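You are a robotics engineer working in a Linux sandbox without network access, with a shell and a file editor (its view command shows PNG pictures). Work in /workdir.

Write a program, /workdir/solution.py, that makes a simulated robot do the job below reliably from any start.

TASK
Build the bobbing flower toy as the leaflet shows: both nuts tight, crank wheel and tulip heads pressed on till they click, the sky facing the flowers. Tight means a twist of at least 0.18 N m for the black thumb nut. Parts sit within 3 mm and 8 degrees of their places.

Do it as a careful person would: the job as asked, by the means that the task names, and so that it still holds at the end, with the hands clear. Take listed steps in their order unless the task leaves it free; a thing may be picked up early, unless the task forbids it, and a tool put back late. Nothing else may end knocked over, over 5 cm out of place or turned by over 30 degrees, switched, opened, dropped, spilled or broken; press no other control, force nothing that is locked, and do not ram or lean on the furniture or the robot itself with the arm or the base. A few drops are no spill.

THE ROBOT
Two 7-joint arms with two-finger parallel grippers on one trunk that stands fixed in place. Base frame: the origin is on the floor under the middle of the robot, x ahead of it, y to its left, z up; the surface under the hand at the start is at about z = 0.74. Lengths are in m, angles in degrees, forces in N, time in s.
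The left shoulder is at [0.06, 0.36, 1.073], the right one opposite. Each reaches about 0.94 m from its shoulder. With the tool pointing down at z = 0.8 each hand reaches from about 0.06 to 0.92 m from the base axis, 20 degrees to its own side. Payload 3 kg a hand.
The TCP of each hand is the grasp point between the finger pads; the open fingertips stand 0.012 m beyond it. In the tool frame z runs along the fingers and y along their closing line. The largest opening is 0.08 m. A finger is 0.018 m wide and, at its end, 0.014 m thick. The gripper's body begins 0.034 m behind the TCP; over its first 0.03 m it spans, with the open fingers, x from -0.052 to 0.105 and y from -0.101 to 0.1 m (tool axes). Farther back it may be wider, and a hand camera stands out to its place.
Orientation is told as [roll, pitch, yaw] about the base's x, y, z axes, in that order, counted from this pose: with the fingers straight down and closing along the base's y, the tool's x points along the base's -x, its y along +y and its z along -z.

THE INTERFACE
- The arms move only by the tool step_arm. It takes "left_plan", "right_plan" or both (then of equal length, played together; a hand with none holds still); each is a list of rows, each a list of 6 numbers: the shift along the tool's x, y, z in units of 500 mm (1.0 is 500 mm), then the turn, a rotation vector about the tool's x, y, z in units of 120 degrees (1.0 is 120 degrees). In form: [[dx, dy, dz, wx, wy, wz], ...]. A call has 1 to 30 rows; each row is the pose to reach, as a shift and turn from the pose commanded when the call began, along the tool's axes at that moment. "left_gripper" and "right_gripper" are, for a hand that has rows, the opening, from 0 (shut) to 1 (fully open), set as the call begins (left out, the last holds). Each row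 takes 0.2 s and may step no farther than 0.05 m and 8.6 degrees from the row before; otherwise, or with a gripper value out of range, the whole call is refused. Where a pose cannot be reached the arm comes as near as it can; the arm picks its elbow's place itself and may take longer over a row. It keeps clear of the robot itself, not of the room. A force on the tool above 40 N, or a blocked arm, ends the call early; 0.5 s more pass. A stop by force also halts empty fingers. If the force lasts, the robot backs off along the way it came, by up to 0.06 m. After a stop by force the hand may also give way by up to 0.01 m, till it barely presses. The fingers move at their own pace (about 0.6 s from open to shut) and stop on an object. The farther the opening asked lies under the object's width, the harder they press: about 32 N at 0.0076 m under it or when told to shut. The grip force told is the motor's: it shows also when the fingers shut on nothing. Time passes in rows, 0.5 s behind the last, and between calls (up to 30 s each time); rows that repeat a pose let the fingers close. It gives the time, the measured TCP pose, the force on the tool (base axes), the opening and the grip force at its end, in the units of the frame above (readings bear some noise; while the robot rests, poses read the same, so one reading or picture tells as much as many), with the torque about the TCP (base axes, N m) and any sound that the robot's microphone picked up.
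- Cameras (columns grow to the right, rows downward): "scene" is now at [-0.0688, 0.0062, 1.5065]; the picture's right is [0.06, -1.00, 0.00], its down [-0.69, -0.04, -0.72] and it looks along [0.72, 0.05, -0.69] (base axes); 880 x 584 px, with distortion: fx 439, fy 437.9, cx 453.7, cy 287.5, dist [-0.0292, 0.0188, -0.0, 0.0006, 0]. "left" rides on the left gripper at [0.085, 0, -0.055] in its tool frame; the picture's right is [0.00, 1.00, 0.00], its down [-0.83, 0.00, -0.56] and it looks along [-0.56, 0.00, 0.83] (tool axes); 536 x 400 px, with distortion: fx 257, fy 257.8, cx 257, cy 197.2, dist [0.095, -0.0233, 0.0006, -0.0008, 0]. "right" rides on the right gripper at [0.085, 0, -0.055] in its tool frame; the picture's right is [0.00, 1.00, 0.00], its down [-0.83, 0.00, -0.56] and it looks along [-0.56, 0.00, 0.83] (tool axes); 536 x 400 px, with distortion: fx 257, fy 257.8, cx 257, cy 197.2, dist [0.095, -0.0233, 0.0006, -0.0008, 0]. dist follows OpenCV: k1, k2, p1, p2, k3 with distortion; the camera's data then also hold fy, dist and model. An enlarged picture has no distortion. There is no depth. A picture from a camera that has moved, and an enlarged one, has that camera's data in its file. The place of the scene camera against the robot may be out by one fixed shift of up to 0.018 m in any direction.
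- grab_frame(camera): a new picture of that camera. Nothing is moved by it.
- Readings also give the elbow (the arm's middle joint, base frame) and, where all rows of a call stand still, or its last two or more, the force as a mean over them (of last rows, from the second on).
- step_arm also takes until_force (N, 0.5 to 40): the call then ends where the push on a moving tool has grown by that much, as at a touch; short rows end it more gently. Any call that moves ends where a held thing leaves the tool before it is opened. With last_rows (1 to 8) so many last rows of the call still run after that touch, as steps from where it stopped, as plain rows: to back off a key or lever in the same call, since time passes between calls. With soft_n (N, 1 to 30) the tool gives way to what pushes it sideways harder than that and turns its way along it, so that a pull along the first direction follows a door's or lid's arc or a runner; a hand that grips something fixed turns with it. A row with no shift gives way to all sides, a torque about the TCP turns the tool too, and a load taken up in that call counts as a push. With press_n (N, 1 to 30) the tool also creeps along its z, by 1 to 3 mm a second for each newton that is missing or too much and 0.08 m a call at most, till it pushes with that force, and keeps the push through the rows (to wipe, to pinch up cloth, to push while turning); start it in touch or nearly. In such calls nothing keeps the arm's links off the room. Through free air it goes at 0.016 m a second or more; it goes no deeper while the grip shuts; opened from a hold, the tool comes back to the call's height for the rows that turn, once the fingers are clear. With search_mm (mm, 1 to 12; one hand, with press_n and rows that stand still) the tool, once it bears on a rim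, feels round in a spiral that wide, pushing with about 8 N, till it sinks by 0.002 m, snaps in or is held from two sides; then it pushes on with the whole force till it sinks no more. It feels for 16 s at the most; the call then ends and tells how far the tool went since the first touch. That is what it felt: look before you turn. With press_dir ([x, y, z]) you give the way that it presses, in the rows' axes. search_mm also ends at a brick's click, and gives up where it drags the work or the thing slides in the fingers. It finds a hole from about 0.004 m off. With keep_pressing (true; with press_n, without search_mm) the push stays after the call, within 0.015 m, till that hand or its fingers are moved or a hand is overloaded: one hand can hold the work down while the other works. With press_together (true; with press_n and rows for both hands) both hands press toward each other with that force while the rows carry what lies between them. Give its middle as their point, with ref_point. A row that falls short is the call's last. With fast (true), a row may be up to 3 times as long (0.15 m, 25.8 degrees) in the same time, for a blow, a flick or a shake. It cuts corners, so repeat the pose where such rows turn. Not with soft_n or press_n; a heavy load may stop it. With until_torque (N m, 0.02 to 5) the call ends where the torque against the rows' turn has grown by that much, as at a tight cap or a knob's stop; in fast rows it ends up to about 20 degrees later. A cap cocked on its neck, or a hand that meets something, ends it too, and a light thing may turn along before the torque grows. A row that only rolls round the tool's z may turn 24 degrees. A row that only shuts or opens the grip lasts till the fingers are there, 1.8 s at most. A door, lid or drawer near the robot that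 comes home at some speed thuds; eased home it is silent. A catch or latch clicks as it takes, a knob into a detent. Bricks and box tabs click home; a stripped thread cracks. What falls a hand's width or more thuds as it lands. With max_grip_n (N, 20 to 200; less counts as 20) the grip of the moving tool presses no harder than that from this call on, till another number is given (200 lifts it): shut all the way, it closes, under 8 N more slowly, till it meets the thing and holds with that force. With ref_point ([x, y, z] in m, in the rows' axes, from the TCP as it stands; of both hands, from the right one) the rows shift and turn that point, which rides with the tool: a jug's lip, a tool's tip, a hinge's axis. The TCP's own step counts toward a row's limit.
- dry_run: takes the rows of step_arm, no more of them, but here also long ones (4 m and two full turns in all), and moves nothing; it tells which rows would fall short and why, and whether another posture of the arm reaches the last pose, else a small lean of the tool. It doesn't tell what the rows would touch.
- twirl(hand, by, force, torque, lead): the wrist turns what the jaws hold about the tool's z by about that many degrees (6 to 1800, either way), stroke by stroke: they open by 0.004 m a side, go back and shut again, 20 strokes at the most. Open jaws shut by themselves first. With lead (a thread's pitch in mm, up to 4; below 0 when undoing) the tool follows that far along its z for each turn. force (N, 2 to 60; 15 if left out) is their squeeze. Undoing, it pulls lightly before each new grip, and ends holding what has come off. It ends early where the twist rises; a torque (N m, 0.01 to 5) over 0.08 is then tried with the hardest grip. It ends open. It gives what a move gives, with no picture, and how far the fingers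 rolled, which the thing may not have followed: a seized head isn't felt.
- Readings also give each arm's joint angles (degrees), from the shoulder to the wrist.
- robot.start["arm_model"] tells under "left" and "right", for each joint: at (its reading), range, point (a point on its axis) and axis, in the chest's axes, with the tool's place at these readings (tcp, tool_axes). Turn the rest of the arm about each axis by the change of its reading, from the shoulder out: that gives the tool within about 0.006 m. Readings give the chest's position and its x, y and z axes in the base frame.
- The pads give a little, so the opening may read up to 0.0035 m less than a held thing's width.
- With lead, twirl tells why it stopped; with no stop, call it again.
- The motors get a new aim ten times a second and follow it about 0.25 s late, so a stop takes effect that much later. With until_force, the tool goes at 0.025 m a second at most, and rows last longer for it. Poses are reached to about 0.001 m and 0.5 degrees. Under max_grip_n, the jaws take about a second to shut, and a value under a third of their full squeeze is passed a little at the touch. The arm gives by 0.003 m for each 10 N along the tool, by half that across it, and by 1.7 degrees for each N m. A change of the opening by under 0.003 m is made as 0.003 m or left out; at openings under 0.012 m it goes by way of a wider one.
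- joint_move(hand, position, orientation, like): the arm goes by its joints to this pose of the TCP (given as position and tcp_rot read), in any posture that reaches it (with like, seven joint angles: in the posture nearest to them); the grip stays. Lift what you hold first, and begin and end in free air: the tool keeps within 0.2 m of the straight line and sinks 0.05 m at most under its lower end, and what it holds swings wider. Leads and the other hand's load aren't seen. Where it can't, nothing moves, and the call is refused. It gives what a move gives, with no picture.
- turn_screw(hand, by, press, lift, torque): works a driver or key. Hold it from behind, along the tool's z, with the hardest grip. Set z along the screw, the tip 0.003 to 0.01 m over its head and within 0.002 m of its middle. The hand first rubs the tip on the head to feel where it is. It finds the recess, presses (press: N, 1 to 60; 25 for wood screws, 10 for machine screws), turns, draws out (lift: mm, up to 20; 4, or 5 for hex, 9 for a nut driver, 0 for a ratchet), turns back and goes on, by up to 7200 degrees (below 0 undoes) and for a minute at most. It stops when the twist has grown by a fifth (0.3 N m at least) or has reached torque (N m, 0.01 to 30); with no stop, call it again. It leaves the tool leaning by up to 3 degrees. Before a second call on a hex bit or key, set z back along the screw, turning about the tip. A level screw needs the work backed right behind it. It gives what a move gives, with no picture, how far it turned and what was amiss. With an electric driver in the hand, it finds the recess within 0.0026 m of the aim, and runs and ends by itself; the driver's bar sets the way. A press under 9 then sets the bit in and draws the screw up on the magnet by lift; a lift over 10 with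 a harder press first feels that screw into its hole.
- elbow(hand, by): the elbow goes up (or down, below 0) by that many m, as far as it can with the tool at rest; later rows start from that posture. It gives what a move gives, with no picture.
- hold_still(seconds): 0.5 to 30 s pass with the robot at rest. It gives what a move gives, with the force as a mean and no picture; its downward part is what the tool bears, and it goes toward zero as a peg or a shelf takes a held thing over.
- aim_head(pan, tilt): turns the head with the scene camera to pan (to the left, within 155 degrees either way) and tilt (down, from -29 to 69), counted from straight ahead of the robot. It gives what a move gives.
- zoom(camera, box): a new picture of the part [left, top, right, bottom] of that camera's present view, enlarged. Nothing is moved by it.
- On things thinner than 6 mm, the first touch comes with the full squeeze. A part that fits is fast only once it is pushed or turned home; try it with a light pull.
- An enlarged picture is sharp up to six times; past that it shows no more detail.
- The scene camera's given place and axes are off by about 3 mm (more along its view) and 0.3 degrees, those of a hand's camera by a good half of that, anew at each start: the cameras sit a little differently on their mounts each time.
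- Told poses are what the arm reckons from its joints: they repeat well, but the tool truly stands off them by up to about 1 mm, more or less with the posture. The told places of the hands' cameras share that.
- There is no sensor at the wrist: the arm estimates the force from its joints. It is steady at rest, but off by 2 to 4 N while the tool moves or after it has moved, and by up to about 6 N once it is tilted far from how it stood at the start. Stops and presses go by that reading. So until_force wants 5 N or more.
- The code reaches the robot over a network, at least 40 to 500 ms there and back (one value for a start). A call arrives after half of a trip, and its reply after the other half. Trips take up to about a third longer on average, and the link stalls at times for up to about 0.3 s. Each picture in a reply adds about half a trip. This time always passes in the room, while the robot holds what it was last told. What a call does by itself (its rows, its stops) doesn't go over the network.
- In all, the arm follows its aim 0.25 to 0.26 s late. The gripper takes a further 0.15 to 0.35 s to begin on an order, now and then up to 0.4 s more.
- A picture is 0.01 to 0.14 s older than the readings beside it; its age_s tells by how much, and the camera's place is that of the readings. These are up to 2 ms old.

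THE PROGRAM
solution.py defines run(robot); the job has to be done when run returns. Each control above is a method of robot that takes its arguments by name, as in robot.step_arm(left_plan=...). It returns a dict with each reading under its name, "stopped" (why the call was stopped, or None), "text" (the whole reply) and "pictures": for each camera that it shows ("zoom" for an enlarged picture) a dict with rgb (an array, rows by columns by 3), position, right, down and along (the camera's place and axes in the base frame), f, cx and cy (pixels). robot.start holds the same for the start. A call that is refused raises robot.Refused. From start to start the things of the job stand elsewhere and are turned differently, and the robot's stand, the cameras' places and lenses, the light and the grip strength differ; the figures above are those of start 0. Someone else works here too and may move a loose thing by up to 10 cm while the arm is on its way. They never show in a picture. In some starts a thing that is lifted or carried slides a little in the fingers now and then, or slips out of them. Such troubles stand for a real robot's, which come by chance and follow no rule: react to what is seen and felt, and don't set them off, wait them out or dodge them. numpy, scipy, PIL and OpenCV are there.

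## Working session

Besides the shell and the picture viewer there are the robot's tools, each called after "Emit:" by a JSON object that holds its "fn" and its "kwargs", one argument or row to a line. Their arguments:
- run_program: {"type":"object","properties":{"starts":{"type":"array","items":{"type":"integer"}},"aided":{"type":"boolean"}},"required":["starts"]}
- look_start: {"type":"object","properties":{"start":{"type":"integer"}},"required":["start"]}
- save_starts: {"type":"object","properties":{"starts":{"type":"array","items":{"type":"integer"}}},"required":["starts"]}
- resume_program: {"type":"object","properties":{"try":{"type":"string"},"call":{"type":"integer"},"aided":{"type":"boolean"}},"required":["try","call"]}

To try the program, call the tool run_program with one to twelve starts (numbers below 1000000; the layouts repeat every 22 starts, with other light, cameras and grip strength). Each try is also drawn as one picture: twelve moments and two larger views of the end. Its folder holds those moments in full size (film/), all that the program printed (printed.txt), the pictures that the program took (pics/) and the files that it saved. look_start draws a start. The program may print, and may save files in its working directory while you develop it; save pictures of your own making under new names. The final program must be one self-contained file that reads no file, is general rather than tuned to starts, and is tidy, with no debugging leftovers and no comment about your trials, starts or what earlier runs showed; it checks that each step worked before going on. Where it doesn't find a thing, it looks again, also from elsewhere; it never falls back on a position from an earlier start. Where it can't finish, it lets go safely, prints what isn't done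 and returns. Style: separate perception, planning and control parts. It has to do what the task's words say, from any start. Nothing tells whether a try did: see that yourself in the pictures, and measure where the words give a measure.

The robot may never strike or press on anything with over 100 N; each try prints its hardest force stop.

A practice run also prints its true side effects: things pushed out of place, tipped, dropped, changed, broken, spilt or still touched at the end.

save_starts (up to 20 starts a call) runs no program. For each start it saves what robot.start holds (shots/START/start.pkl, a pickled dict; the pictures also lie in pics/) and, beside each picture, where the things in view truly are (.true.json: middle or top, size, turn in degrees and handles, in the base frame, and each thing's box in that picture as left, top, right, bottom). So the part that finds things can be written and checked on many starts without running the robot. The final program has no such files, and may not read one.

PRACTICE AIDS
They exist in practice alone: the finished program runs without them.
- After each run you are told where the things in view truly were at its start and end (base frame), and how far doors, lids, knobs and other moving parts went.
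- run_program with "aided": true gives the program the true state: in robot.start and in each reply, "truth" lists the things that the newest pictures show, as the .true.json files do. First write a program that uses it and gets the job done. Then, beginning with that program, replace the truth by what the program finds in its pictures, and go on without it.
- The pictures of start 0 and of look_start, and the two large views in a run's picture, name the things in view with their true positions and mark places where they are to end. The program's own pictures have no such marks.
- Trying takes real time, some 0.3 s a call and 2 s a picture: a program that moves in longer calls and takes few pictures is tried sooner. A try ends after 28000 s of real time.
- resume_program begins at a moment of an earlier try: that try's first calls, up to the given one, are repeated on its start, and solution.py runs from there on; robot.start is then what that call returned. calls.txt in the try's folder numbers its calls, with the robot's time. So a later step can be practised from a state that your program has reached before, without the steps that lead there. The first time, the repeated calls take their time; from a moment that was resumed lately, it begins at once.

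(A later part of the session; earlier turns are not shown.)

```bash
cd /workdir && cat src/50_planning.py
```

```text
# ======================================================================================================
# Planning
# ======================================================================================================

DOWN = np.diag([-1.0, 1.0, -1.0, 1.0])
HANDS = ("left", "right")
SHOULDERS = {"left": np.array([0.06, 0.36, 1.073]), "right": np.array([0.06, -0.36, 1.073])}
MIDDLE_ROLL = {"left": -45.0, "right": 45.0}
WRIST_BACK, WRIST_OFFSET, LONGEST_STRETCH, WIDEST_ROLL = 0.207, 0.088, 0.708, 150.0
EYE = np.array([0.085, 0.0, -0.055])
EYE_AXES = np.array([[0.0, 1.0, 0.0], [-0.8261, 0.0, -0.5635], [-0.5635, 0.0, 0.8261]])
WIDE_OPEN = 0.08
LEAST_GAP = 0.0015


def tool_pose(position, yaw=0.0, lean=0.0):
    """The tool turned by yaw from straight down, with its fingers leaning out toward that heading."""
    return shift(position) @ turn(Z, yaw) @ turn(Y, -lean) @ DOWN


def toward_shoulder(side, tools):
    """The way from the last joint's head to the shoulder, in the tools' axes."""
    way = SHOULDERS[side] - tools[..., :3, 3] + WRIST_BACK * tools[..., :3, 2]
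    return np.einsum("...i,...ij->...j", way, tools[..., :3, :3])


def posture(side, tools):
    """How far the arm is stretched (m), its last joint is rolled from mid-range and its wrist is bent (degrees)."""
    x, y, z = np.moveaxis(toward_shoulder(side, tools), -1, 0)
    return (np.hypot(np.hypot(x, y) - WRIST_OFFSET, z), wrap(np.degrees(np.arctan2(y, x)) - MIDDLE_ROLL[side]),
            np.degrees(np.arctan2(np.hypot(x, y), -z)))


def strain(side, tools, widest_roll=WIDEST_ROLL):
    """What it costs the arm to stand at these tool poses; infinite where it can't."""
    stretch, roll, bend = posture(side, tools)
    lean = np.degrees(np.arccos(np.clip(-tools[..., 2, 2], -1, 1)))
    cost = (lean / 40) ** 2 + (np.maximum(stretch - 0.67, 0) / 0.03) ** 2 + (np.maximum(abs(roll) - 100, 0) / 40) ** 2
    able = (0.3 < stretch) & (stretch < LONGEST_STRETCH) & (abs(roll) < widest_roll) & (bend > 22) & (bend < 135)
    return np.where(able & (lean < 80), cost, np.inf)


def within_reach(side, T):
    """The pose drawn toward the shoulder as far as the arm's length asks."""
    for _ in range(3):
        excess = max(posture(side, T)[0] - LONGEST_STRETCH + 0.001, 0)
        T = shift(unit((SHOULDERS[side] - at(T)) * (1, 1, 0)) * excess) @ T
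    return T


def arm_rods(side, T):
    """The wrist and the forearm as rods: (one end, other end, radius)."""
    offset = T[:3, :3] @ unit(toward_shoulder(side, T) * (1, 1, 0))
    wrist = at(T) - WRIST_BACK * T[:3, 2] + WRIST_OFFSET * offset
    axle = 0.05 * np.cross(T[:3, 2], offset)
    return [(wrist - axle, wrist + axle, 0.056), (wrist, wrist + 0.3 * unit(SHOULDERS[side] + 0.15 * Z - wrist), 0.058)]


def finger_boxes(opening):
    one = FINGER_BOXES + (0, opening / 2, 0)
    return np.vstack([one, np.sort(one * (1, -1, 1), axis=1)])


def lowest(boxes, poses):
    """The height over the table of the boxes' lowest corner, at each pose."""
    up = poses[..., 2, :3]
    return (up @ boxes.mean(axis=1).T - abs(up) @ (boxes[:, 1] - boxes[:, 0]).T / 2).min(axis=-1) + poses[..., 2, 3] - TABLE


def arm_cloud(side, T, berth=0.02):
    """Points on a skin that lies at some distance around an arm."""
    parts = [apply(T, grid(*[steps(a - berth, b + berth, 0.016) for a, b in box.T]))
             for box in np.vstack([HAND_BOXES, finger_boxes(WIDE_OPEN)[[0, 5]]])]
    ball = unit(grid(*[(-1, -0.4, 0.4, 1)] * 3))
    parts += [a + s * (b - a) + (radius + berth) * ball for a, b, radius in arm_rods(side, T) for s in steps(0, 1, 0.1)]
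    return np.vstack(parts)


class Space:
    """What an arm has to keep clear of, as points."""

    FAR = 0.03

    def __init__(self, clouds):
        points = np.vstack(clouds)
        self.points = points[np.argsort(points[:, 2])].astype(np.float32)
        self.heights = self.points[:, 2].copy()

    def above(self, z):
        return self.points[np.searchsorted(self.heights, np.float32(z - self.FAR)):]

    def gap(self, boxes, T):
        """The distance between the points and the boxes at that pose, up to FAR."""
        to_local, boxes = inverse(T).astype(np.float32), boxes.astype(np.float32)
        local = to_local[:3, :3] @ self.above(TABLE + lowest(boxes, T)).T + to_local[:3, 3:]
        for axis in (2, 0, 1):
            low, high = boxes[:, 0, axis].min() - self.FAR, boxes[:, 1, axis].max() + self.FAR
            local = local[:, (local[axis] > low) & (local[axis] < high)]
        outside = np.maximum(np.maximum(boxes[:, 0, :, None] - local, local - boxes[:, 1, :, None]), 0)
        return float(np.sqrt((outside ** 2).sum(axis=1).min(initial=self.FAR ** 2)))

    def body_gap(self, side, T):
        """The same for hand, wrist and forearm, with the table counted in."""
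        gap = min(self.gap(HAND_BOXES, T), lowest(HAND_BOXES, T))
        for a, b, radius in arm_rods(side, T):
            bottom = min(a[2], b[2]) - radius
            points = self.above(bottom) - a
            beside = points - np.outer(np.clip(points @ (b - a) / ((b - a) @ (b - a)), 0, 1), b - a)
            gap = min(gap, np.sqrt((beside ** 2).sum(axis=1).min(initial=1)) - radius, bottom - TABLE)
        return gap

    def hand_gap(self, side, T, opening):
        return min(self.body_gap(side, T), self.gap(finger_boxes(opening), T))


def tightness(gap):
    return np.inf if gap < LEAST_GAP else (max(0.008 - gap, 0) / 0.004) ** 2


# ---- Paths

def swing_and_yaw(T):
    swing = turn_onto(-Z, T[:3, 2])
    return turn_vector(swing), heading((inverse(swing) @ T @ DOWN)[:3, 0])


def righted(T, share):
    """The tool with that share of its lean taken back."""
    swing = swing_and_yaw(T)[0]
    return turn_about(at(T), turn(swing, -share * norm(swing))) @ T


def glide(side, start, goal, step, step_turn=7.5):
    """Poses along a straight line to the goal, yawing the way round that the wrist's range allows."""
    (swing0, yaw0), (swing1, yaw1) = swing_and_yaw(start), swing_and_yaw(goal)
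    swept = wrap(heading(at(goal) - SHOULDERS[side]) - heading(at(start) - SHOULDERS[side]))
    about = posture(side, goal)[1] - posture(side, start)[1] + swept
    yawed = about + wrap(yaw1 - yaw0 - about)
    count = int(np.ceil(max(norm(at(goal) - at(start)) / step, (abs(yawed) + norm(swing1 - swing0)) / step_turn, 1)))
    poses = []
    for s in np.arange(1, count + 1) / count:
        swing = swing0 + s * (swing1 - swing0)
        poses.append(shift(at(start) + s * (at(goal) - at(start))) @ turn(swing, norm(swing))
                     @ turn(Z, yaw0 + s * yawed) @ DOWN)
    return poses


def route(side, start, goal, space, opening, load=None):
    """A low, clear way to the goal in three stretches: up, across and down. None if there is none."""
    def gap(T):
        held = space.gap(load.shape.boxes, T @ load.local) if load else Space.FAR
        return min(space.hand_gap(side, T, opening), held)

    def stretch(a, b):
        return [within_reach(side, T) for T in glide(side, a, b, 0.03)]

    def narrowest(poses, needed):
        least = Space.FAR
        for T in poses:
            least = min(least, gap(T))
            if least < needed:
                break
        return least

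    best, best_gap = None, 0.004
    least_up, least_down = (min(0.7 * gap(T), 0.008) for T in (start, goal))
    for righting, back, rise in itertools.product((0, 0.5), (0, 0.06, 0.15), (0, 0.025, 0.05, 0.08, 0.12, 0.16, 0.21, 0.27)):
        top = max(start[2, 3], goal[2, 3]) + rise
        first, last = (within_reach(side, shift(-back, 0, top - T[2, 3]) @ righted(T, righting)) for T in (start, goal))
        up, across, down = stretch(start, first), stretch(first, last), stretch(last, goal)
        if top > 1.25 or np.isinf(strain(side, np.array(across), WIDEST_ROLL + 10)).any():
            continue
        width = narrowest(across, best_gap)
        if width > best_gap and narrowest(up, least_up) >= least_up and narrowest(down, least_down) >= least_down:
            best, best_gap = (up, across, down), width
            if width > 0.02:
                break
    return best


# ---- Grips

class Station:
    """A pose of a part, and the straight way and its length by which the part leaves or comes to it.

    Square: the fingers have to point along that way. Short: how far the part has yet to drop from there.
    Spares: by how much the open fingers may stand wider than the part."""

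    def __init__(self, pose, way=Z, length=0.015, cost=0.0, square=False, short=0.0, spares=(0.022, 0.013, 0.007)):
        self.pose, self.way, self.length, self.cost = pose, way, length, cost
        self.square, self.short, self.spares = square, short, spares


def first_station(thing):
    """Where a thing is taken. The sky leans back in its rack, and the closing fingers tip it forward."""
    if thing.kind is SKY and isinstance(thing.parent, Thing):
        righted = thing.parent.pose @ SKY_RIGHTED
        return Station(righted, righted[:3, 2], 0.03, spares=(0.06,))
    return Station(thing.pose, length=0.035 if thing.parent else 0.015)


class Grip:
    """How one hand stands at a part at a station, how wide it opens there and how it backs away when empty."""

    def __init__(self, side, tool, width, station, space, own):
        self.side, self.tool, self.width, self.station = side, tool, width, station
        self.opening, self.back, self.cost = None, None, np.inf
        carried = [shift(station.way * station.length * part) @ tool for part in (0.33, 0.67, 1)]
        body = min(space.body_gap(side, tool), own.gap(HAND_BOXES, tool))
        if body < LEAST_GAP or np.isinf(strain(side, carried[-1])):
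            return
        fingers = {}
        for spare in station.spares:
            opening = min(width + spare, WIDE_OPEN)
            boxes = finger_boxes(opening)
            if lowest(boxes, tool) > 0.001:
                fingers[opening] = min(space.gap(boxes, tool), own.gap(boxes, tool) + 0.001)
        if not fingers or max(fingers.values()) < LEAST_GAP:
            return
        self.opening = max(fingers, key=fingers.get)
        gap = min(body, fingers[self.opening], *(space.hand_gap(side, T, width) for T in carried))
        for way in (-tool[:3, 2], unit(Z - tool[:3, 2]), Z):
            poses = [shift(way * length) @ tool for length in (0.012, 0.025, 0.04, 0.055)]
            if gap >= LEAST_GAP and np.isfinite(strain(side, poses[-1])):
                cost = tightness(min(gap, *(min(space.hand_gap(side, T, self.opening), own.gap(HAND_BOXES, T),
                                                own.gap(finger_boxes(self.opening), T) + 0.001) for T in poses)))
                if cost < self.cost - 0.2:
                    self.cost, self.back = cost, way * 0.055
                if cost < tightness(gap) + 0.2:
                    break


def grasps(holds):
    """Tool poses in a part's frame all round each hold's closing line, with their widths and costs."""
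    poses, widths, costs = [], [], []
    for point, line, width, cost, *only in holds:
        way = only[0] if only else np.cross(unit(np.cross(line, Z if abs(line[2]) < 0.9 else X)), line)
        frame = at_mm(*point)
        frame[:3, :3] = np.column_stack([np.cross(line, way), line, way])
        around = [frame @ T @ flip for T in spins(Y, 360 if only else 15) for flip in spins(Z, 180)]
        poses, widths, costs = poses + around, widths + [width * MM] * len(around), costs + [cost] * len(around)
    return np.array(poses), np.array(widths), np.array(costs)


def plan_carries(kind, start, goals, stops, space, count, holding=None):
    """The cheapest chain of so many carries from the start to one of the goals, as pairs of grips; or None.

    Between two carries the part rests at one of the stops. A part that is in a hand already comes with
    holding: (side, tool pose in the part's frame, width). Clearances are checked only for the chain in the lead."""
    if count > 1 and not stops:
        return None
    poses, widths, costs = grasps(kind.holds)
    if holding:
        poses, widths, costs = np.vstack([poses, [holding[1]]]), np.append(widths, holding[2]), np.append(costs, 0)
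    stations = [start, *goals, *(stops if count > 1 else ())]
    table = np.empty((len(stations), len(HANDS), len(poses), len(kind.twins)), np.float32)
    for index, station in enumerate(stations):
        tools = station.pose @ kind.twins[None] @ poses[:, None]
        able = (lowest(finger_boxes(0.02), tools) > 0.001) & (lowest(HAND_BOXES, tools) > LEAST_GAP)
        if station.square:
            able &= -tools[..., :3, 2] @ station.way > np.cos(np.radians(5))
        for hand, side in enumerate(HANDS):
            table[index, hand] = np.where(able, strain(side, tools), np.inf) + costs[:, None] / 2 + station.cost
    grips = {}
    if holding:
        table[0], table[1:, 1 - HANDS.index(holding[0]), -1] = np.inf, np.inf
        table[0, HANDS.index(holding[0]), -1, 0] = 0
        grips[0, HANDS.index(holding[0]), len(poses) - 1, 0] = None
    cheapest = table.min(axis=-1).reshape(len(stations), -1)
    ends = np.arange(1, 1 + len(goals))
    layers = [np.array([0])] + [np.arange(1 + len(goals), len(stations))] * (count - 1) + [ends]
    own = {}
    for _ in range(1500):
        chain = cheapest_chain(cheapest, layers)
        if chain is None:
            return None
        entries = [(index, *divmod(column, len(poses))) for index, column in chain]
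        entries = [(*entry, int(table[entry].argmin())) for entry in entries]
        unchecked = [entry for entry in entries if entry not in grips]
        if not unchecked:
            return [(grips[a], grips[b]) for a, b in zip(entries[::2], entries[1::2])]
        for index, hand, grasp, twin in unchecked:
            station = stations[index]
            if index not in own:
                own[index] = Space([apply(station.pose, kind.shape.cloud)])
            grip = Grip(HANDS[hand], station.pose @ kind.twins[twin] @ poses[grasp], widths[grasp], station, space, own[index])
            grips[index, hand, grasp, twin] = grip
            table[index, hand, grasp, twin] += grip.cost
            cheapest[index, hand * len(poses) + grasp] = table[index, hand, grasp].min()
    return None


def cheapest_chain(costs, layers):
    """Through one station of each layer, keeping a grasp (column) from each to the next: [(station, column), ...]."""
    total, trail = np.zeros(1), []
    for here, there in zip(layers, layers[1:]):
        taken = total[:, None] + costs[here]
        brought = taken.min(axis=0) + costs[there]
        trail.append((here[taken.argmin(axis=0)], there, brought.argmin(axis=1)))
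        total = brought.min(axis=1)
    if not np.isfinite(total).any():
        return None
    station, chain = layers[-1][total.argmin()], []
    for origins, there, columns in reversed(trail):
        column = int(columns[np.flatnonzero(there == station)[0]])
        chain = [(int(origins[column]), column), (int(station), column)] + chain
        station = origins[column]
    return chain


def resting_places(kind, space, count=2):
    """Stations on free spots of the table where a part can be put down to be taken anew."""
    spots = grid(steps(0.56, 0.76, 0.02), steps(-0.4, 0.4, 0.02))
    room = cKDTree(space.points[space.heights < TABLE + 0.2][::3, :2]).query(spots)[0] - kind.shape.radius
    costs = (np.maximum(0.05 - room, 0) / 0.025) ** 2 + np.hypot(spots[:, 0] - 0.58, spots[:, 1]) * 6
    costs[(room < 0.006) | (spots[:, 0] - kind.shape.radius < 0.51)] = np.inf
    stations = []
    for _ in range(count):
        k = costs.argmin()
        if np.isfinite(costs[k]):
            stations += [Station(shift(*spots[k], 0) @ turn(Z, yaw) @ T, cost=costs[k] / 2)
                         for T, period in kind.rests[:kind.steady] for yaw in range(0, period, 45)]
            costs[np.linalg.norm(spots - spots[k], axis=1) < 0.1] = np.inf
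    return stations


# ---- Sliding things within reach

def nudged(T, ahead, aside, yaw):
    """Poses on the table within these ranges of a pose: along x, along y, and turned either way."""
    return np.array([shift(x, y, 0) @ turn_about(at(T), turn(Z, angle)) @ T
                     for x, y, angle in grid(steps(*ahead, 0.005), steps(*aside, 0.01), steps(-yaw, yaw, 3))])


def room_around(shape, T, spots):
    """How far the nearest of the spots lies outside a thing's footprint; below 0 if one lies within."""
    outside = abs((spots - T[:2, 3]) @ T[:2, :2]) - shape.boxes[0, 1, :2]
    return (np.linalg.norm(np.maximum(outside, 0), axis=1) + np.minimum(outside.max(axis=1), 0)).min()


def shadow(points, height, step):
    return np.unique(np.round(points[points[:, 2] < TABLE + height, :2] / step), axis=0) * step


def overreach(side, poses, tools, easy=0.665):
    """A cost for each of the poses, by how far the arm must stretch to the nearest of the tool poses given in it."""
    return (np.maximum(posture(side, poses[:, None] @ np.array(tools))[0].min(axis=1) - easy, 0) / 0.012) ** 2


def roomy_pose(shape, start, poses, costs, space):
    """The cheapest of the poses to which a thing can slide without touching anything; room around it counts too."""
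    taken = shadow(space.points, 0.1, 0.003)

    def room(T):
        return room_around(shape, T, taken)

    best, least, needed = start, np.inf, min(room(start) - 0.001, 0.006)
    for k in np.argsort(costs):
        if costs[k] >= least:
            break
        cost = costs[k] + (max(0.015 - room(poses[k]), 0) / 0.006) ** 2
        if cost < least and all(room(between(start, poses[k], share)) > needed for share in steps(0.2, 1, 0.2)):
            best, least = poses[k], cost
    return best


def building_site(base, space):
    """A free pose for the toy at which each hand reaches its stud from straight above."""
    poses = nudged(base, (-0.12, 0.02), (-0.06, 0.06), 24)
    costs = np.linalg.norm(poses[:, :2, 3] - base[:2, 3], axis=1) * 5 + (poses[:, 0, 0] / 0.25) ** 2
    for side, stud in zip(HANDS, STUDS):
        costs += overreach(side, poses, [at_mm(*stud, 135) @ DOWN], 0.66)
    return roomy_pose(BASE.shape, base, poses, costs, space)


def giving_way(rack, home, space):
    """A pose for a rack, hardly off its home, that leaves the most room behind it."""
    poses = nudged(home, (-0.04, 0), (-0.01, 0.01), 15)
    costs = np.array([apply(T, rack.shape.corners)[:, 0].max() / 0.004 + abs(T[1, 3] - home[1, 3]) / 0.01 for T in poses])
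    return roomy_pose(rack.shape, rack.pose, poses, costs, space)


SKY_GRASPS = [at_mm(-84, 0, 145) @ turn(Y, -tilt) @ DOWN for tilt in (45, 60, 75)]
FENCE_GRASP = grasps([picket_hold(1, 27, 45)])[0][0]


def swung_in(rack, home, space):
    """Where the sky's rack gets when it is pulled by the fence's left end till the left hand reaches the sky."""
    angles = steps(0, 21, 1.5)
    poses = np.array([rack.pose @ turn_about((0.115, 0, 0), turn(Z, angle)) for angle in angles])
    costs = overreach("left", poses @ SKY_RIGHTED, SKY_GRASPS, 0.685) * 4 + angles / 10
    costs[[norm(at(T) - at(home)) > 0.043 or norm(turn_vector(inverse(home) @ T)) > 25 for T in poses]] = np.inf
    return roomy_pose(rack.shape, rack.pose, poses, costs, space)


def finishing_site(base, fence, space):
    """A free pose for the toy that leaves the left hand room to take the fence, and has both slots in its reach."""
    poses = nudged(base, (-0.04, 0.04), (-0.14, 0.02), 18)
    needed = shadow(arm_cloud("left", fence @ FENCE_GRASP, 0), 0.16, 0.012)
    costs = np.array([(max(-room_around(BASE.shape, T, needed), 0) / 0.012) ** 2 + 5 * norm(at(T) - at(base)) for T in poses])
    costs += overreach("left", poses @ FENCE_SLOT, [FENCE_GRASP], 0.675) + overreach("left", poses @ SKY_SLOT, SKY_GRASPS)
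    return roomy_pose(BASE.shape, base, poses, costs + (poses[:, 0, 0] / 0.25) ** 2, space)


# ---- Points of view

def visible_outline(eye, target, shapes, others):
    """For each of the placed shapes, how many of its outline's points near the target can be seen from the eye."""
    along = unit(target - eye)
    right = unit(np.cross(along, Z))
    camera = Camera(eye, [right, np.cross(along, right), along], norm(target - eye) / 0.0012, (40, 40), (80, 80))
    return [len(Outline(camera, *placed, [p for p in shapes if p is not placed] + others, 400).points) for placed in shapes]


def view_worth(eye, target, first_eye, shapes, others):
    """What a second picture from that eye adds to one from the first."""
    crossing = np.sin(np.radians(angle_between(target - eye, target - first_eye))) if first_eye is not None else 1
    return crossing * np.prod(np.minimum(visible_outline(eye, target, shapes, others), 80) / 80) ** (1 / len(shapes))


def lookouts(side, target, first_eye, shapes, others, space):
    """Clear tool poses from which a hand's camera sees the target well, the best first, with their worth."""
    options = []
    for yaw, dip, distance in grid(range(-165, 180, 15), (18, 30, 45), (0.27, 0.34, 0.42)):
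        T = tool_pose((0, 0, 0), yaw, 36 - dip)
        sight = apply(turn(Z, yaw) @ turn(Y, dip), X)
        T = shift(target - distance * sight - apply(T, EYE)) @ T
        crossing = np.sin(np.radians(angle_between(sight, target - first_eye))) if first_eye is not None else 1
        options.append((crossing, (1.2 - distance) / (1 + 0.2 * float(strain(side, T))), T))
    found = []
    for crossing, ease, T in sorted(options, key=lambda option: -option[0] * option[1]):
        if len(found) == 24 or crossing * ease <= max([0] + [worth for worth, _ in found]):
            break
        if space.hand_gap(side, T, WIDE_OPEN) > 0.02:
            found.append((ease * view_worth(apply(T, EYE), target, first_eye, shapes, others), T))
    return sorted(found, key=lambda option: -option[0])
```

```bash
cd /workdir && cat src/60_control.py src/70_job.py src/80_steps.py
```

```text
# ======================================================================================================
# Control
# ======================================================================================================

class Mishap(Exception):
    """Something didn't go as planned; the step may be tried again."""


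class Sensor:
    """What is known of one camera."""

    def __init__(self, picture):
        self.told = Camera(picture["position"], [picture["right"], picture["down"], picture["along"]], picture["f"],
                           (picture["cx"], picture["cy"]), np.shape(picture["rgb"])[1::-1])
        self.error, self.palette = np.zeros(3), None


class Arm:
    """One arm with its gripper. A held thing is its load."""

    STILL_ROWS = 3

    def __init__(self, rig, side):
        self.rig, self.side, self.load, self.load_width, self.retreat = rig, side, None, 0.0, None

    @property
    def pose(self):
        T = shift(self.rig.readings[self.side + "_position"])
        T[:3, :3] = Rotation.from_euler("xyz", self.rig.readings[self.side + "_tcp_rot"], degrees=True).as_matrix()
        return T @ DOWN

    @property
    def opening(self):
        return self.rig.readings[self.side + "_opening"]

    @property
    def force(self):
        return np.array(self.rig.readings[self.side + "_contact_force"])

    @property
    def other(self):
        return self.rig.arms[HANDS[1 - HANDS.index(self.side)]]

    @property
    def fingers(self):
        return [(FINGER, self.pose @ T @ shift(0, self.opening / 2, 0)) for T in spins(Z, 180)]

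    def run(self, poses, opening=None, **options):
        """Runs through the poses. False if a touch that was asked for ended that early."""
        poses = list(poses)
        if opening is not None:
            options[self.side + "_gripper"] = float(np.clip(opening / WIDE_OPEN, 0, 1))
        while poses:
            back = inverse(self.pose)
            rows = [np.append(at(back @ T) / 0.5, turn_vector(back @ T) / 120) for T in poses[:30]]
            count = max(1, next((k for k, row in enumerate(rows) if max(norm(row[:3]), norm(row[3:])) > 1), len(rows)))
            stopped = self.rig.call("step_arm", **{self.side + "_plan": np.array(rows[:count]).tolist()}, **options)["stopped"]
            poses = poses[count:]
            options.pop(self.side + "_gripper", None)
            if self.load and ("left the tool" in (stopped or "") or self.opening < self.load_width / 2):
                name = self.load.kind.name
                self.load.forget()
                self.load = None
                raise Mishap(f"the {name} slipped out of the fingers")
            if stopped and "as much as was asked" not in stopped:
                raise Mishap(f"the {self.side} arm was stopped: {stopped}")
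            if stopped:
                return False
        return True

    def line(self, goal, step=0.012, settle=True, **options):
        """Goes straight to a pose near by."""
        poses = glide(self.side, self.pose, goal, step, 5.0)
        return self.run(poses + poses[-1:] * (self.STILL_ROWS * settle), **options)

    def set_opening(self, opening, **options):
        self.run([self.pose], opening, **options)

    def grip(self, width, **options):
        """Shuts the fingers, and tells whether they have met something of about that width."""
        self.set_opening(0, **options)
        return width * 0.8 - 0.003 < self.opening < width * 1.1 + 0.002


class Rig:
    """The robot: its arms and its cameras."""

    def __init__(self, robot):
        self.robot, self.readings = robot, robot.start
        self.arms = {side: Arm(self, side) for side in HANDS}
        self.sensors = {name: Sensor(robot.start["pictures"][name]) for name in ("scene", *HANDS)}

    def call(self, tool, **arguments):
        try:
            reply = getattr(self.robot, tool)(**arguments)
        except self.robot.Refused as refusal:
            raise Mishap(f"{tool} was refused: {refusal}") from None
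        if "left_position" in reply:
            self.readings = reply
        return reply

    def camera(self, name):
        camera, error = copy.copy(self.sensors[name].told), self.sensors[name].error
        if name in self.arms:
            T = self.arms[name].pose
            camera.origin, camera.axes = apply(T, EYE + error), EYE_AXES @ T[:3, :3].T
        else:
            camera.origin = camera.origin + error
        return camera

    def look(self, name, points, slack=0.0003):
        """An enlarged picture of these points."""
        camera = self.camera(name)
        picture = self.call("zoom", camera=name, box=camera.box_around(points))["pictures"]["zoom"]
        hands = [placed for arm in self.arms.values() for placed in [(HAND, arm.pose), *arm.fingers]]
        view = View(picture, name, camera, slack, hands, self.sensors[name].palette)
        if view.palette is None:
            pixels = view.project(grid(steps(0.53, 0.95, 0.015), steps(-0.55, 0.55, 0.015), [TABLE]))[0]
            view.palette = self.sensors[name].palette = Palette(view.colours(pixels[view.shows(pixels)][None])[0])
        return view


# ======================================================================================================
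# The job
# ======================================================================================================

PARKED = {"left": tool_pose((0.40, 0.55, 1.0), -25), "right": tool_pose((0.40, -0.55, 1.0), 25)}
HOVER = 0.005


def ball(centre, radius):
    return centre + radius * np.vstack([np.eye(3), -np.eye(3)])


def corners_of(things, margin=0.008):
    return np.vstack([ball(corner, margin) for thing in things for corner in apply(thing.pose, thing.shape.corners)])


class Handler:
    """Finds things, takes them, carries them and puts them down."""

    def __init__(self, robot):
        self.rig, self.world = Rig(robot), World()
        self.arms = self.rig.arms

    # ---- Getting about

    def space(self, arm=None, without=()):
        loads = [each.load for each in self.arms.values() if each is arm]
        return Space(self.world.clouds([*without, *loads]) + ([arm_cloud(arm.other.side, arm.other.pose)] if arm else []))

    def travel(self, arm, goal, opening=None, careful=0.0):
        """Takes a hand to a pose by a clear way; the last bit, as long as careful says, ends at any touch."""
        stretches = route(arm.side, arm.pose, goal, self.space(arm), opening or arm.opening, arm.load)
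        if stretches is None:
            raise Mishap(f"there is no clear way for the {arm.side} hand")
        poses = [T for stretch in stretches for T in stretch + stretch[-1:]]
        far = [T for T in poses if norm(at(T) - at(goal)) >= careful]
        arm.run(far + far[-1:] * 2, opening)
        if careful and not arm.line(goal, until_force=8):
            raise Mishap(f"the {arm.side} hand met something on its way")
        if norm(at(arm.pose) - at(goal)) > 0.012:
            raise Mishap(f"the {arm.side} hand fell short of its goal")

    def park(self, *arms):
        for arm in arms:
            if norm(at(arm.pose) - at(PARKED[arm.side])) > 0.02:
                self.travel(arm, PARKED[arm.side], None if arm.load else WIDE_OPEN)

    # ---- Looking

    def overview(self):
        (x, y), (dx, dy) = WORK_AREA
        return self.rig.look("scene", np.vstack([grid((x - dx, x + dx), (y - dy, y + dy), [TABLE]), (x + dx, y, TABLE + 0.25)]))

    def calibrate_hand(self, arm):
        """Finds how a hand's camera sits, from its own fingers seen against the table."""
        for x, y in ((0.52, 0.33), (0.48, 0.25), (0.56, 0.4)):
            T = tool_pose((x, y * np.sign(SHOULDERS[arm.side][1]), 1.02), lean=-12)
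            arm.run(glide(arm.side, arm.pose, T, 0.04) + [T] * 4, WIDE_OPEN)
            view = self.rig.look(arm.side, apply(arm.pose, grid((-0.02, 0.02), (-0.06, 0.06), [0])))
            error = mount_error(view, arm.fingers)
            if error is not None:
                self.rig.sensors[arm.side].error = error @ arm.pose[:3, :3]
                arm.run(glide(arm.side, arm.pose, PARKED[arm.side], 0.04))
                return
        raise Mishap(f"the {arm.side} camera doesn't show its fingers")

    def calibrate_head(self):
        """Finds how the head's camera sits, from the toy's base as a hand's camera sees it."""
        base, arm = self.world.base, self.arms["right"]
        if not find(self.world, base, [self.overview()]):
            raise Mishap("the base isn't in sight")
        head = self.rig.look("scene", corners_of([base], 0.02), 0.015)
        rough, views = base.pose, []
        for yaw in (0, 70):
            T = shift(base.middle[0], base.middle[1], 1.0) @ turn(Z, yaw) @ shift(-0.14, 0, 0) @ DOWN
            self.travel(arm, within_reach(arm.side, T))
            views.append(self.rig.look(arm.side, corners_of([base], 0.03)))
        self.park(arm)
        if not track(self.world, base, views, spread=(10, 10, 1, 0.2, 0.2, 10)):
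            raise Mishap("the base isn't in sight")
        self.rig.sensors["scene"].error += at(base.pose) - at(rough)
        head.origin = head.origin + at(base.pose) - at(rough)
        self.rig.sensors["scene"].error += fit([Guess(base.shape, base.pose, base.pose, np.zeros(6))], [head])["scene"]

    def survey(self):
        """Brings the place of everything on the table up to date, as the head sees it."""
        self.park(*self.arms.values())
        views = [self.overview()]
        roots = [thing for thing in self.world.things if thing.parent is None]
        for root in roots:
            if root.known and not track(self.world, root, views, far=0.01):
                root.forget()
        for root in roots:
            if not root.known:
                find(self.world, root, views)

    def sight(self, thing, arm):
        """Corrects a standing thing's pose with a hand's camera."""
        root = thing.root
        views = [self.rig.look(arm.side, corners_of([thing], 0.012 if thing is root else 0.025))]
        if not track(self.world, root, views, far=0.02):
            raise Mishap(f"the {root.kind.name} isn't where it was")
        if thing is not root:
            guess = refit(self.world, thing, views, (1, 1, 1, 2, 2, 2))
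            if not trusted(guess):
                raise Mishap(f"the {thing.kind.name} isn't where it was")
            thing.pose = guess.pose

    def second_eye(self, arm, target, things):
        """Brings the other hand's camera to look at the target from the side, unless the head sees it as well."""
        helper, first = arm.other, self.rig.camera(arm.side).origin
        shapes = [(thing.shape, thing.pose) for thing in things]
        others = self.world.placed(things) + [(HAND, arm.pose), *arm.fingers]
        by_head = 0.6 * view_worth(self.rig.camera("scene").origin, target, first, shapes, others)
        if helper.opening > WIDE_OPEN - 0.005:
            for worth, T in lookouts(helper.side, target, first, shapes, others, self.space(helper))[:3]:
                if worth > by_head and route(helper.side, helper.pose, T, self.space(helper), WIDE_OPEN):
                    self.travel(helper, T)
                    return helper.side
        return "scene"

    # ---- Taking and letting go

    def plan(self, thing, start, goals):
        """The first carry of the shortest chain that brings a thing to one of the goals."""
        arm, space = thing.parent, self.space(without=[thing])
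        holding = (arm.side, inverse(thing.local), arm.load_width) if isinstance(arm, Arm) else None
        stops = resting_places(thing.kind, space)
        for count in (1, 2, 3):
            chain = plan_carries(thing.kind, start, goals, stops, space, count, holding)
            if chain:
                return chain[0]
        raise Mishap(f"no hand can bring the {thing.kind.name} to its place")

    def reach_for(self, thing, grip):
        """Brings the open fingers round a thing."""
        arm, believed = self.arms[grip.side], thing.pose

        def tool():
            return thing.kind.like(thing.pose, believed) @ inverse(believed) @ grip.tool

        self.park(arm.other)
        self.travel(arm, shift(grip.back) @ grip.tool, grip.opening)
        self.sight(thing, arm)
        if norm(at(tool()) - at(grip.tool)) > 0.015:
            raise Mishap(f"the {thing.kind.name} has been moved")
        arm.line(shift(grip.back * 0.8) @ tool(), settle=False)
        arm.retreat = grip.back
        arrived = arm.line(tool(), until_force=8)
        self.sight(thing, arm)
        if not arrived or norm(at(tool()) - at(arm.pose)) > 0.005:
            raise Mishap(f"the fingers didn't get round the {thing.kind.name}")
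        if norm(at(tool()) - at(arm.pose)) > 0.001:
            arm.line(tool(), 0.002, until_force=8)
        return arm

    def pinch(self, thing, grip):
        arm = self.reach_for(thing, grip)
        if not arm.grip(grip.width):
            raise Mishap(f"the fingers didn't close on the {thing.kind.name}")
        return arm

    def take(self, thing, grip):
        arm = self.pinch(thing, grip)
        thing.attach(arm)
        arm.load, arm.load_width = thing, arm.opening
        arm.line(shift(grip.station.way * grip.station.length) @ arm.pose, 0.006, settle=False)

    def grips_on(self, root, holds, goal):
        """How a hand can hold a thing that stands by itself, where it is and at a goal."""
        whole = Kind(root.kind.name, self.world.group_shape(root), [], holds=holds)
        chain = plan_carries(whole, Station(root.pose), [Station(goal)], (), self.space(without=self.world.group(root)), 1)
        if not chain:
            raise Mishap(f"no hand can get hold of the {root.kind.name}")
        return chain[0]

    def slide(self, root, goal, holds):
        """Moves a thing along the table with all that rides on it. A hold without width is a spot to press on."""
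        grip, last = self.grips_on(root, holds, goal)
        arm, pressing = (self.pinch if grip.width else self.reach_for)(root, grip), {}
        if not grip.width:
            arm.line(shift(0, 0, -0.012) @ arm.pose, 0.002, until_force=5)
            pressing = dict(press_n=8, press_dir=(-Z @ arm.pose[:3, :3]).tolist())
        first = arm.pose
        arm.line(goal @ inverse(root.pose) @ first, 0.004, **pressing)
        root.pose = shift(0, 0, first[2, 3] - arm.pose[2, 3]) @ arm.pose @ inverse(first) @ root.pose
        if pressing:
            arm.line(shift(0, 0, 0.008) @ arm.pose, settle=False)
        self.withdraw(arm, last)
        self.sight(root, arm)

    def withdraw(self, arm, grip, parent=None):
        """Opens the fingers and backs away."""
        if arm.load:
            arm.load.attach(parent)
            arm.load = None
        arm.set_opening(grip.opening)
        arm.line(shift(grip.back) @ arm.pose, 0.008)
        arm.retreat = None

    def tool_for(self, thing, pose):
        """The tool pose that puts a held thing at that pose or at the nearest of its twins."""
        return thing.kind.like(pose, thing.pose) @ inverse(thing.local)

    def put_down(self, thing, grip):
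        arm = self.arms[grip.side]
        self.travel(arm, shift(0, 0, 0.012) @ grip.tool, careful=0.03)
        if not track_held(self.world, thing, arm.pose, [self.rig.look(arm.side, corners_of([thing], 0.012))]):
            raise Mishap(f"the {thing.kind.name} can't be made out in the fingers")
        arm.line(shift(0, 0, -0.002) @ self.tool_for(thing, grip.station.pose), 0.0015, until_force=6)
        rest = thing.kind.like(grip.station.pose, thing.pose) @ inverse(thing.kind.like(thing.pose, thing.pose)) @ thing.pose
        self.withdraw(arm, grip)
        thing.pose = rest


class Seat:
    """A part's place: its pose on its host, the way out of it and how deep the part goes in.

    The mouth is where the two first meet, in the part's frame; choices are turns of the part that do as well."""

    def __init__(self, host, local, depth, mouth, way=Z, choices=(np.eye(4),), square=False, sinks=0.0, drops=(0,)):
        self.host, self.local, self.depth, self.mouth, self.choices = host, local, depth * MM, mouth, choices
        self.local_way, self.square, self.sinks, self.drops = way, square, sinks * MM, np.array(drops) * MM

    @property
    def pose(self):
        return self.host.pose @ self.local

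    @property
    def way(self):
        return self.pose[:3, :3] @ self.local_way

    def stations(self):
        return [Station(shift(self.way * drop) @ self.pose @ T, self.way, self.depth - drop + HOVER + 0.003,
                        drop / self.depth * 2, self.square, drop) for T in self.choices for drop in self.drops]

    def nearest(self, thing):
        """The seated pose that comes nearest to how the thing stands."""
        poses = [thing.kind.like(self.pose @ T, thing.pose) for T in self.choices]
        return max(poses, key=lambda T: np.trace(T[:3, :3].T @ thing.pose[:3, :3]))

    def misfit(self, thing):
        """How far the thing stands out of the seat, beside it (m) and askew (degrees)."""
        seated = self.nearest(thing)
        off = thing.middle - apply(seated, thing.shape.middle)
        out = off @ self.way
        return max(out, min(0, out + self.sinks)), norm(off - out * self.way), norm(turn_vector(inverse(seated) @ thing.pose))


class Builder(Handler):
    """Puts the toy together."""

    def measure(self, arm, thing, seat, eyes):
        """Measures a held thing and its seat together, in the pictures of two cameras."""
        world, mouth = self.world, apply(seat.pose, np.array(seat.mouth) * MM) + seat.way * seat.depth
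        points = np.vstack([ball(point, 0.03) for point in mouth] + [ball(at(arm.pose), 0.015)])
        views = [self.rig.look(name, points, 0.0003 if name == arm.side else 0.002) for name in eyes]
        if not track(world, world.base, views, spread=(3, 3, 0.7, 0.2, 0.2, 1), far=0.015):
            raise Mishap("the toy isn't where it was")
        if not track_held(world, thing, arm.pose, views):
            raise Mishap(f"the {thing.kind.name} can't be made out in the fingers")
        host = seat.host
        fixed = world.group(world.base) if host is world.base else [host]
        shape = world.group_shape(host) if host is world.base else host.shape
        guesses = [Guess(thing.shape, thing.pose, arm.pose, HELD),
                   Guess(shape, host.pose, shift(mouth.mean(axis=0)), (2, 2, 0.7, 0.2, 0.2, 0.7))]
        fit(guesses, views, world.placed([thing, *fixed]), 0.0015)
        thing.pose = guesses[0].pose
        if trusted(guesses[1]):
            host.pose = guesses[1].pose

    def line_up(self, arm, thing, seat, eyes):
        """Brings a held thing just in front of its seat. Gives the tool pose at which it will be home."""
        for _ in range(3):
            self.measure(arm, thing, seat, eyes)
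            home = seat.nearest(thing) @ inverse(thing.local)
            hover = shift(seat.way * (seat.depth + HOVER)) @ home
            change = inverse(arm.pose) @ hover
            arm.line(hover, 0.004, until_force=8)
            if norm(at(change)) < 0.004 and norm(turn_vector(change)) < 2.5:
                break
        return home

    def insert(self, arm, thing, seat, eyes):
        for _ in range(3):
            home = self.line_up(arm, thing, seat, eyes)
            arm.line(shift(-seat.way * 0.0012) @ home, 0.0015, until_force=9)
            if (at(arm.pose) - at(home)) @ seat.way < 0.002:
                return
            arm.line(shift(seat.way * (seat.depth + HOVER)) @ home, 0.005)
        raise Mishap(f"the {thing.kind.name} doesn't go in")

    def check(self, thing, seat, eyes):
        """Looks whether a thing that was let go sits in its seat."""
        world = self.world
        views = [self.rig.look(name, corners_of([thing], 0.02), 0.002) for name in eyes]
        track(world, world.base, views, [thing], (3, 3, 0.7, 0.2, 0.2, 1), 0.015)
        guess = refit(world, thing, views, (2, 2, 4, 3, 3, 3), reach=0.005)
        if not trusted(guess):
            thing.forget()
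            raise Mishap(f"the {thing.kind.name} isn't in its place")
        thing.pose = guess.pose
        out, beside, askew = seat.misfit(thing)
        if out > 0.002 or beside > 0.0025 or askew > 6:
            raise Mishap(f"the {thing.kind.name} doesn't sit right")

    def bring(self, thing, seat):
        """Fetches a thing, by way of the table where one carry won't do, till it hangs in front of its seat."""
        for _ in range(5):
            goals = seat.stations()
            start = Station(thing.pose, length=0.035 if thing.parent else 0.015)
            pick, place = self.plan(thing, start, goals)
            if pick:
                self.take(thing, pick)
            if place.station not in goals:
                self.put_down(thing, place)
                continue
            arm = self.arms[place.side]
            self.travel(arm, shift(seat.way * (seat.depth + HOVER + 0.003)) @ place.tool, careful=0.03)
            return arm, place
        raise Mishap(f"the {thing.kind.name} doesn't get to its place")

    def install(self, thing, seat):
        arm, grip = self.bring(thing, seat)
        mouth = apply(seat.pose, np.mean(seat.mouth, axis=0) * MM) + seat.way * seat.depth
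        eyes = [arm.side, self.second_eye(arm, mouth, [thing, seat.host])]
        self.insert(arm, thing, seat, eyes)
        self.withdraw(arm, grip, seat.host)
        self.check(thing, seat, eyes)
        self.park(arm.other)


def leaflet_steps(world):
    """The parts in the leaflet's order, each with its seat. In the toy's frame x runs to the right and y away."""
    base, origin = world.base, [(0, 0, 0)]
    (camshaft,), (deck,), (crank,), (toadstool,), (fence,), (sky,) = map(
        world.of_kind, (CAMSHAFT, DECK, CRANK, TOADSTOOL, FENCE, SKY))
    stems, tulips = ([world.of_kind(kind)[0] for kind in kinds] for kinds in (STEMS, TULIPS))
    for wall, x in zip(world.of_kind(WALL), (-115, 115)):
        yield wall, Seat(base, at_mm(x, 0, 6), 14, [(0, -20, 0), (0, 20, 0)])
    yield camshaft, Seat(base, at_mm(0, 0, 58.5), 40, [(-115, 0, -5), (115, 0, -5)], choices=spins(X, 15))
    yield deck, Seat(base, at_mm(0, 0, 92), 25, [(*stud, 0) for stud in STUDS])
    for nut, stud in zip(world.of_kind(NUT), STUDS):
        yield nut, Seat(base, at_mm(*stud, 104), 13, origin, square=True)
    yield crank, Seat(camshaft, at_mm(125, 0, 0), 15.5, origin, X, spins(X, 45))
    for k in (2, 0, 1):
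        yield stems[k], Seat(deck, at_mm(52 * (k - 1), 0, -11), 37, origin, sinks=12)
    for k, leaf in zip((2, 0, 1), world.of_kind(LEAF)):
        yield leaf, Seat(stems[k], at_mm(0, 0, STEM_LENGTHS[k] - 44), 44, origin, drops=(0, 10, 20, 28))
    for k in (2, 0, 1):
        yield tulips[k], Seat(stems[k], at_mm(0, 0, STEM_LENGTHS[k] - 14), 14, origin)
    yield fence, Seat(base, FENCE_SLOT, 14, [(-30, 0, 0), (30, 0, 0)], drops=(0, 5))
    yield toadstool, Seat(base, at_mm(-85, -48, 6), 14, origin, drops=(0, 5))
    yield sky, Seat(base, SKY_SLOT, 14, [(-45, 0, 0), (45, 0, 0)], drops=(0, 5))
```

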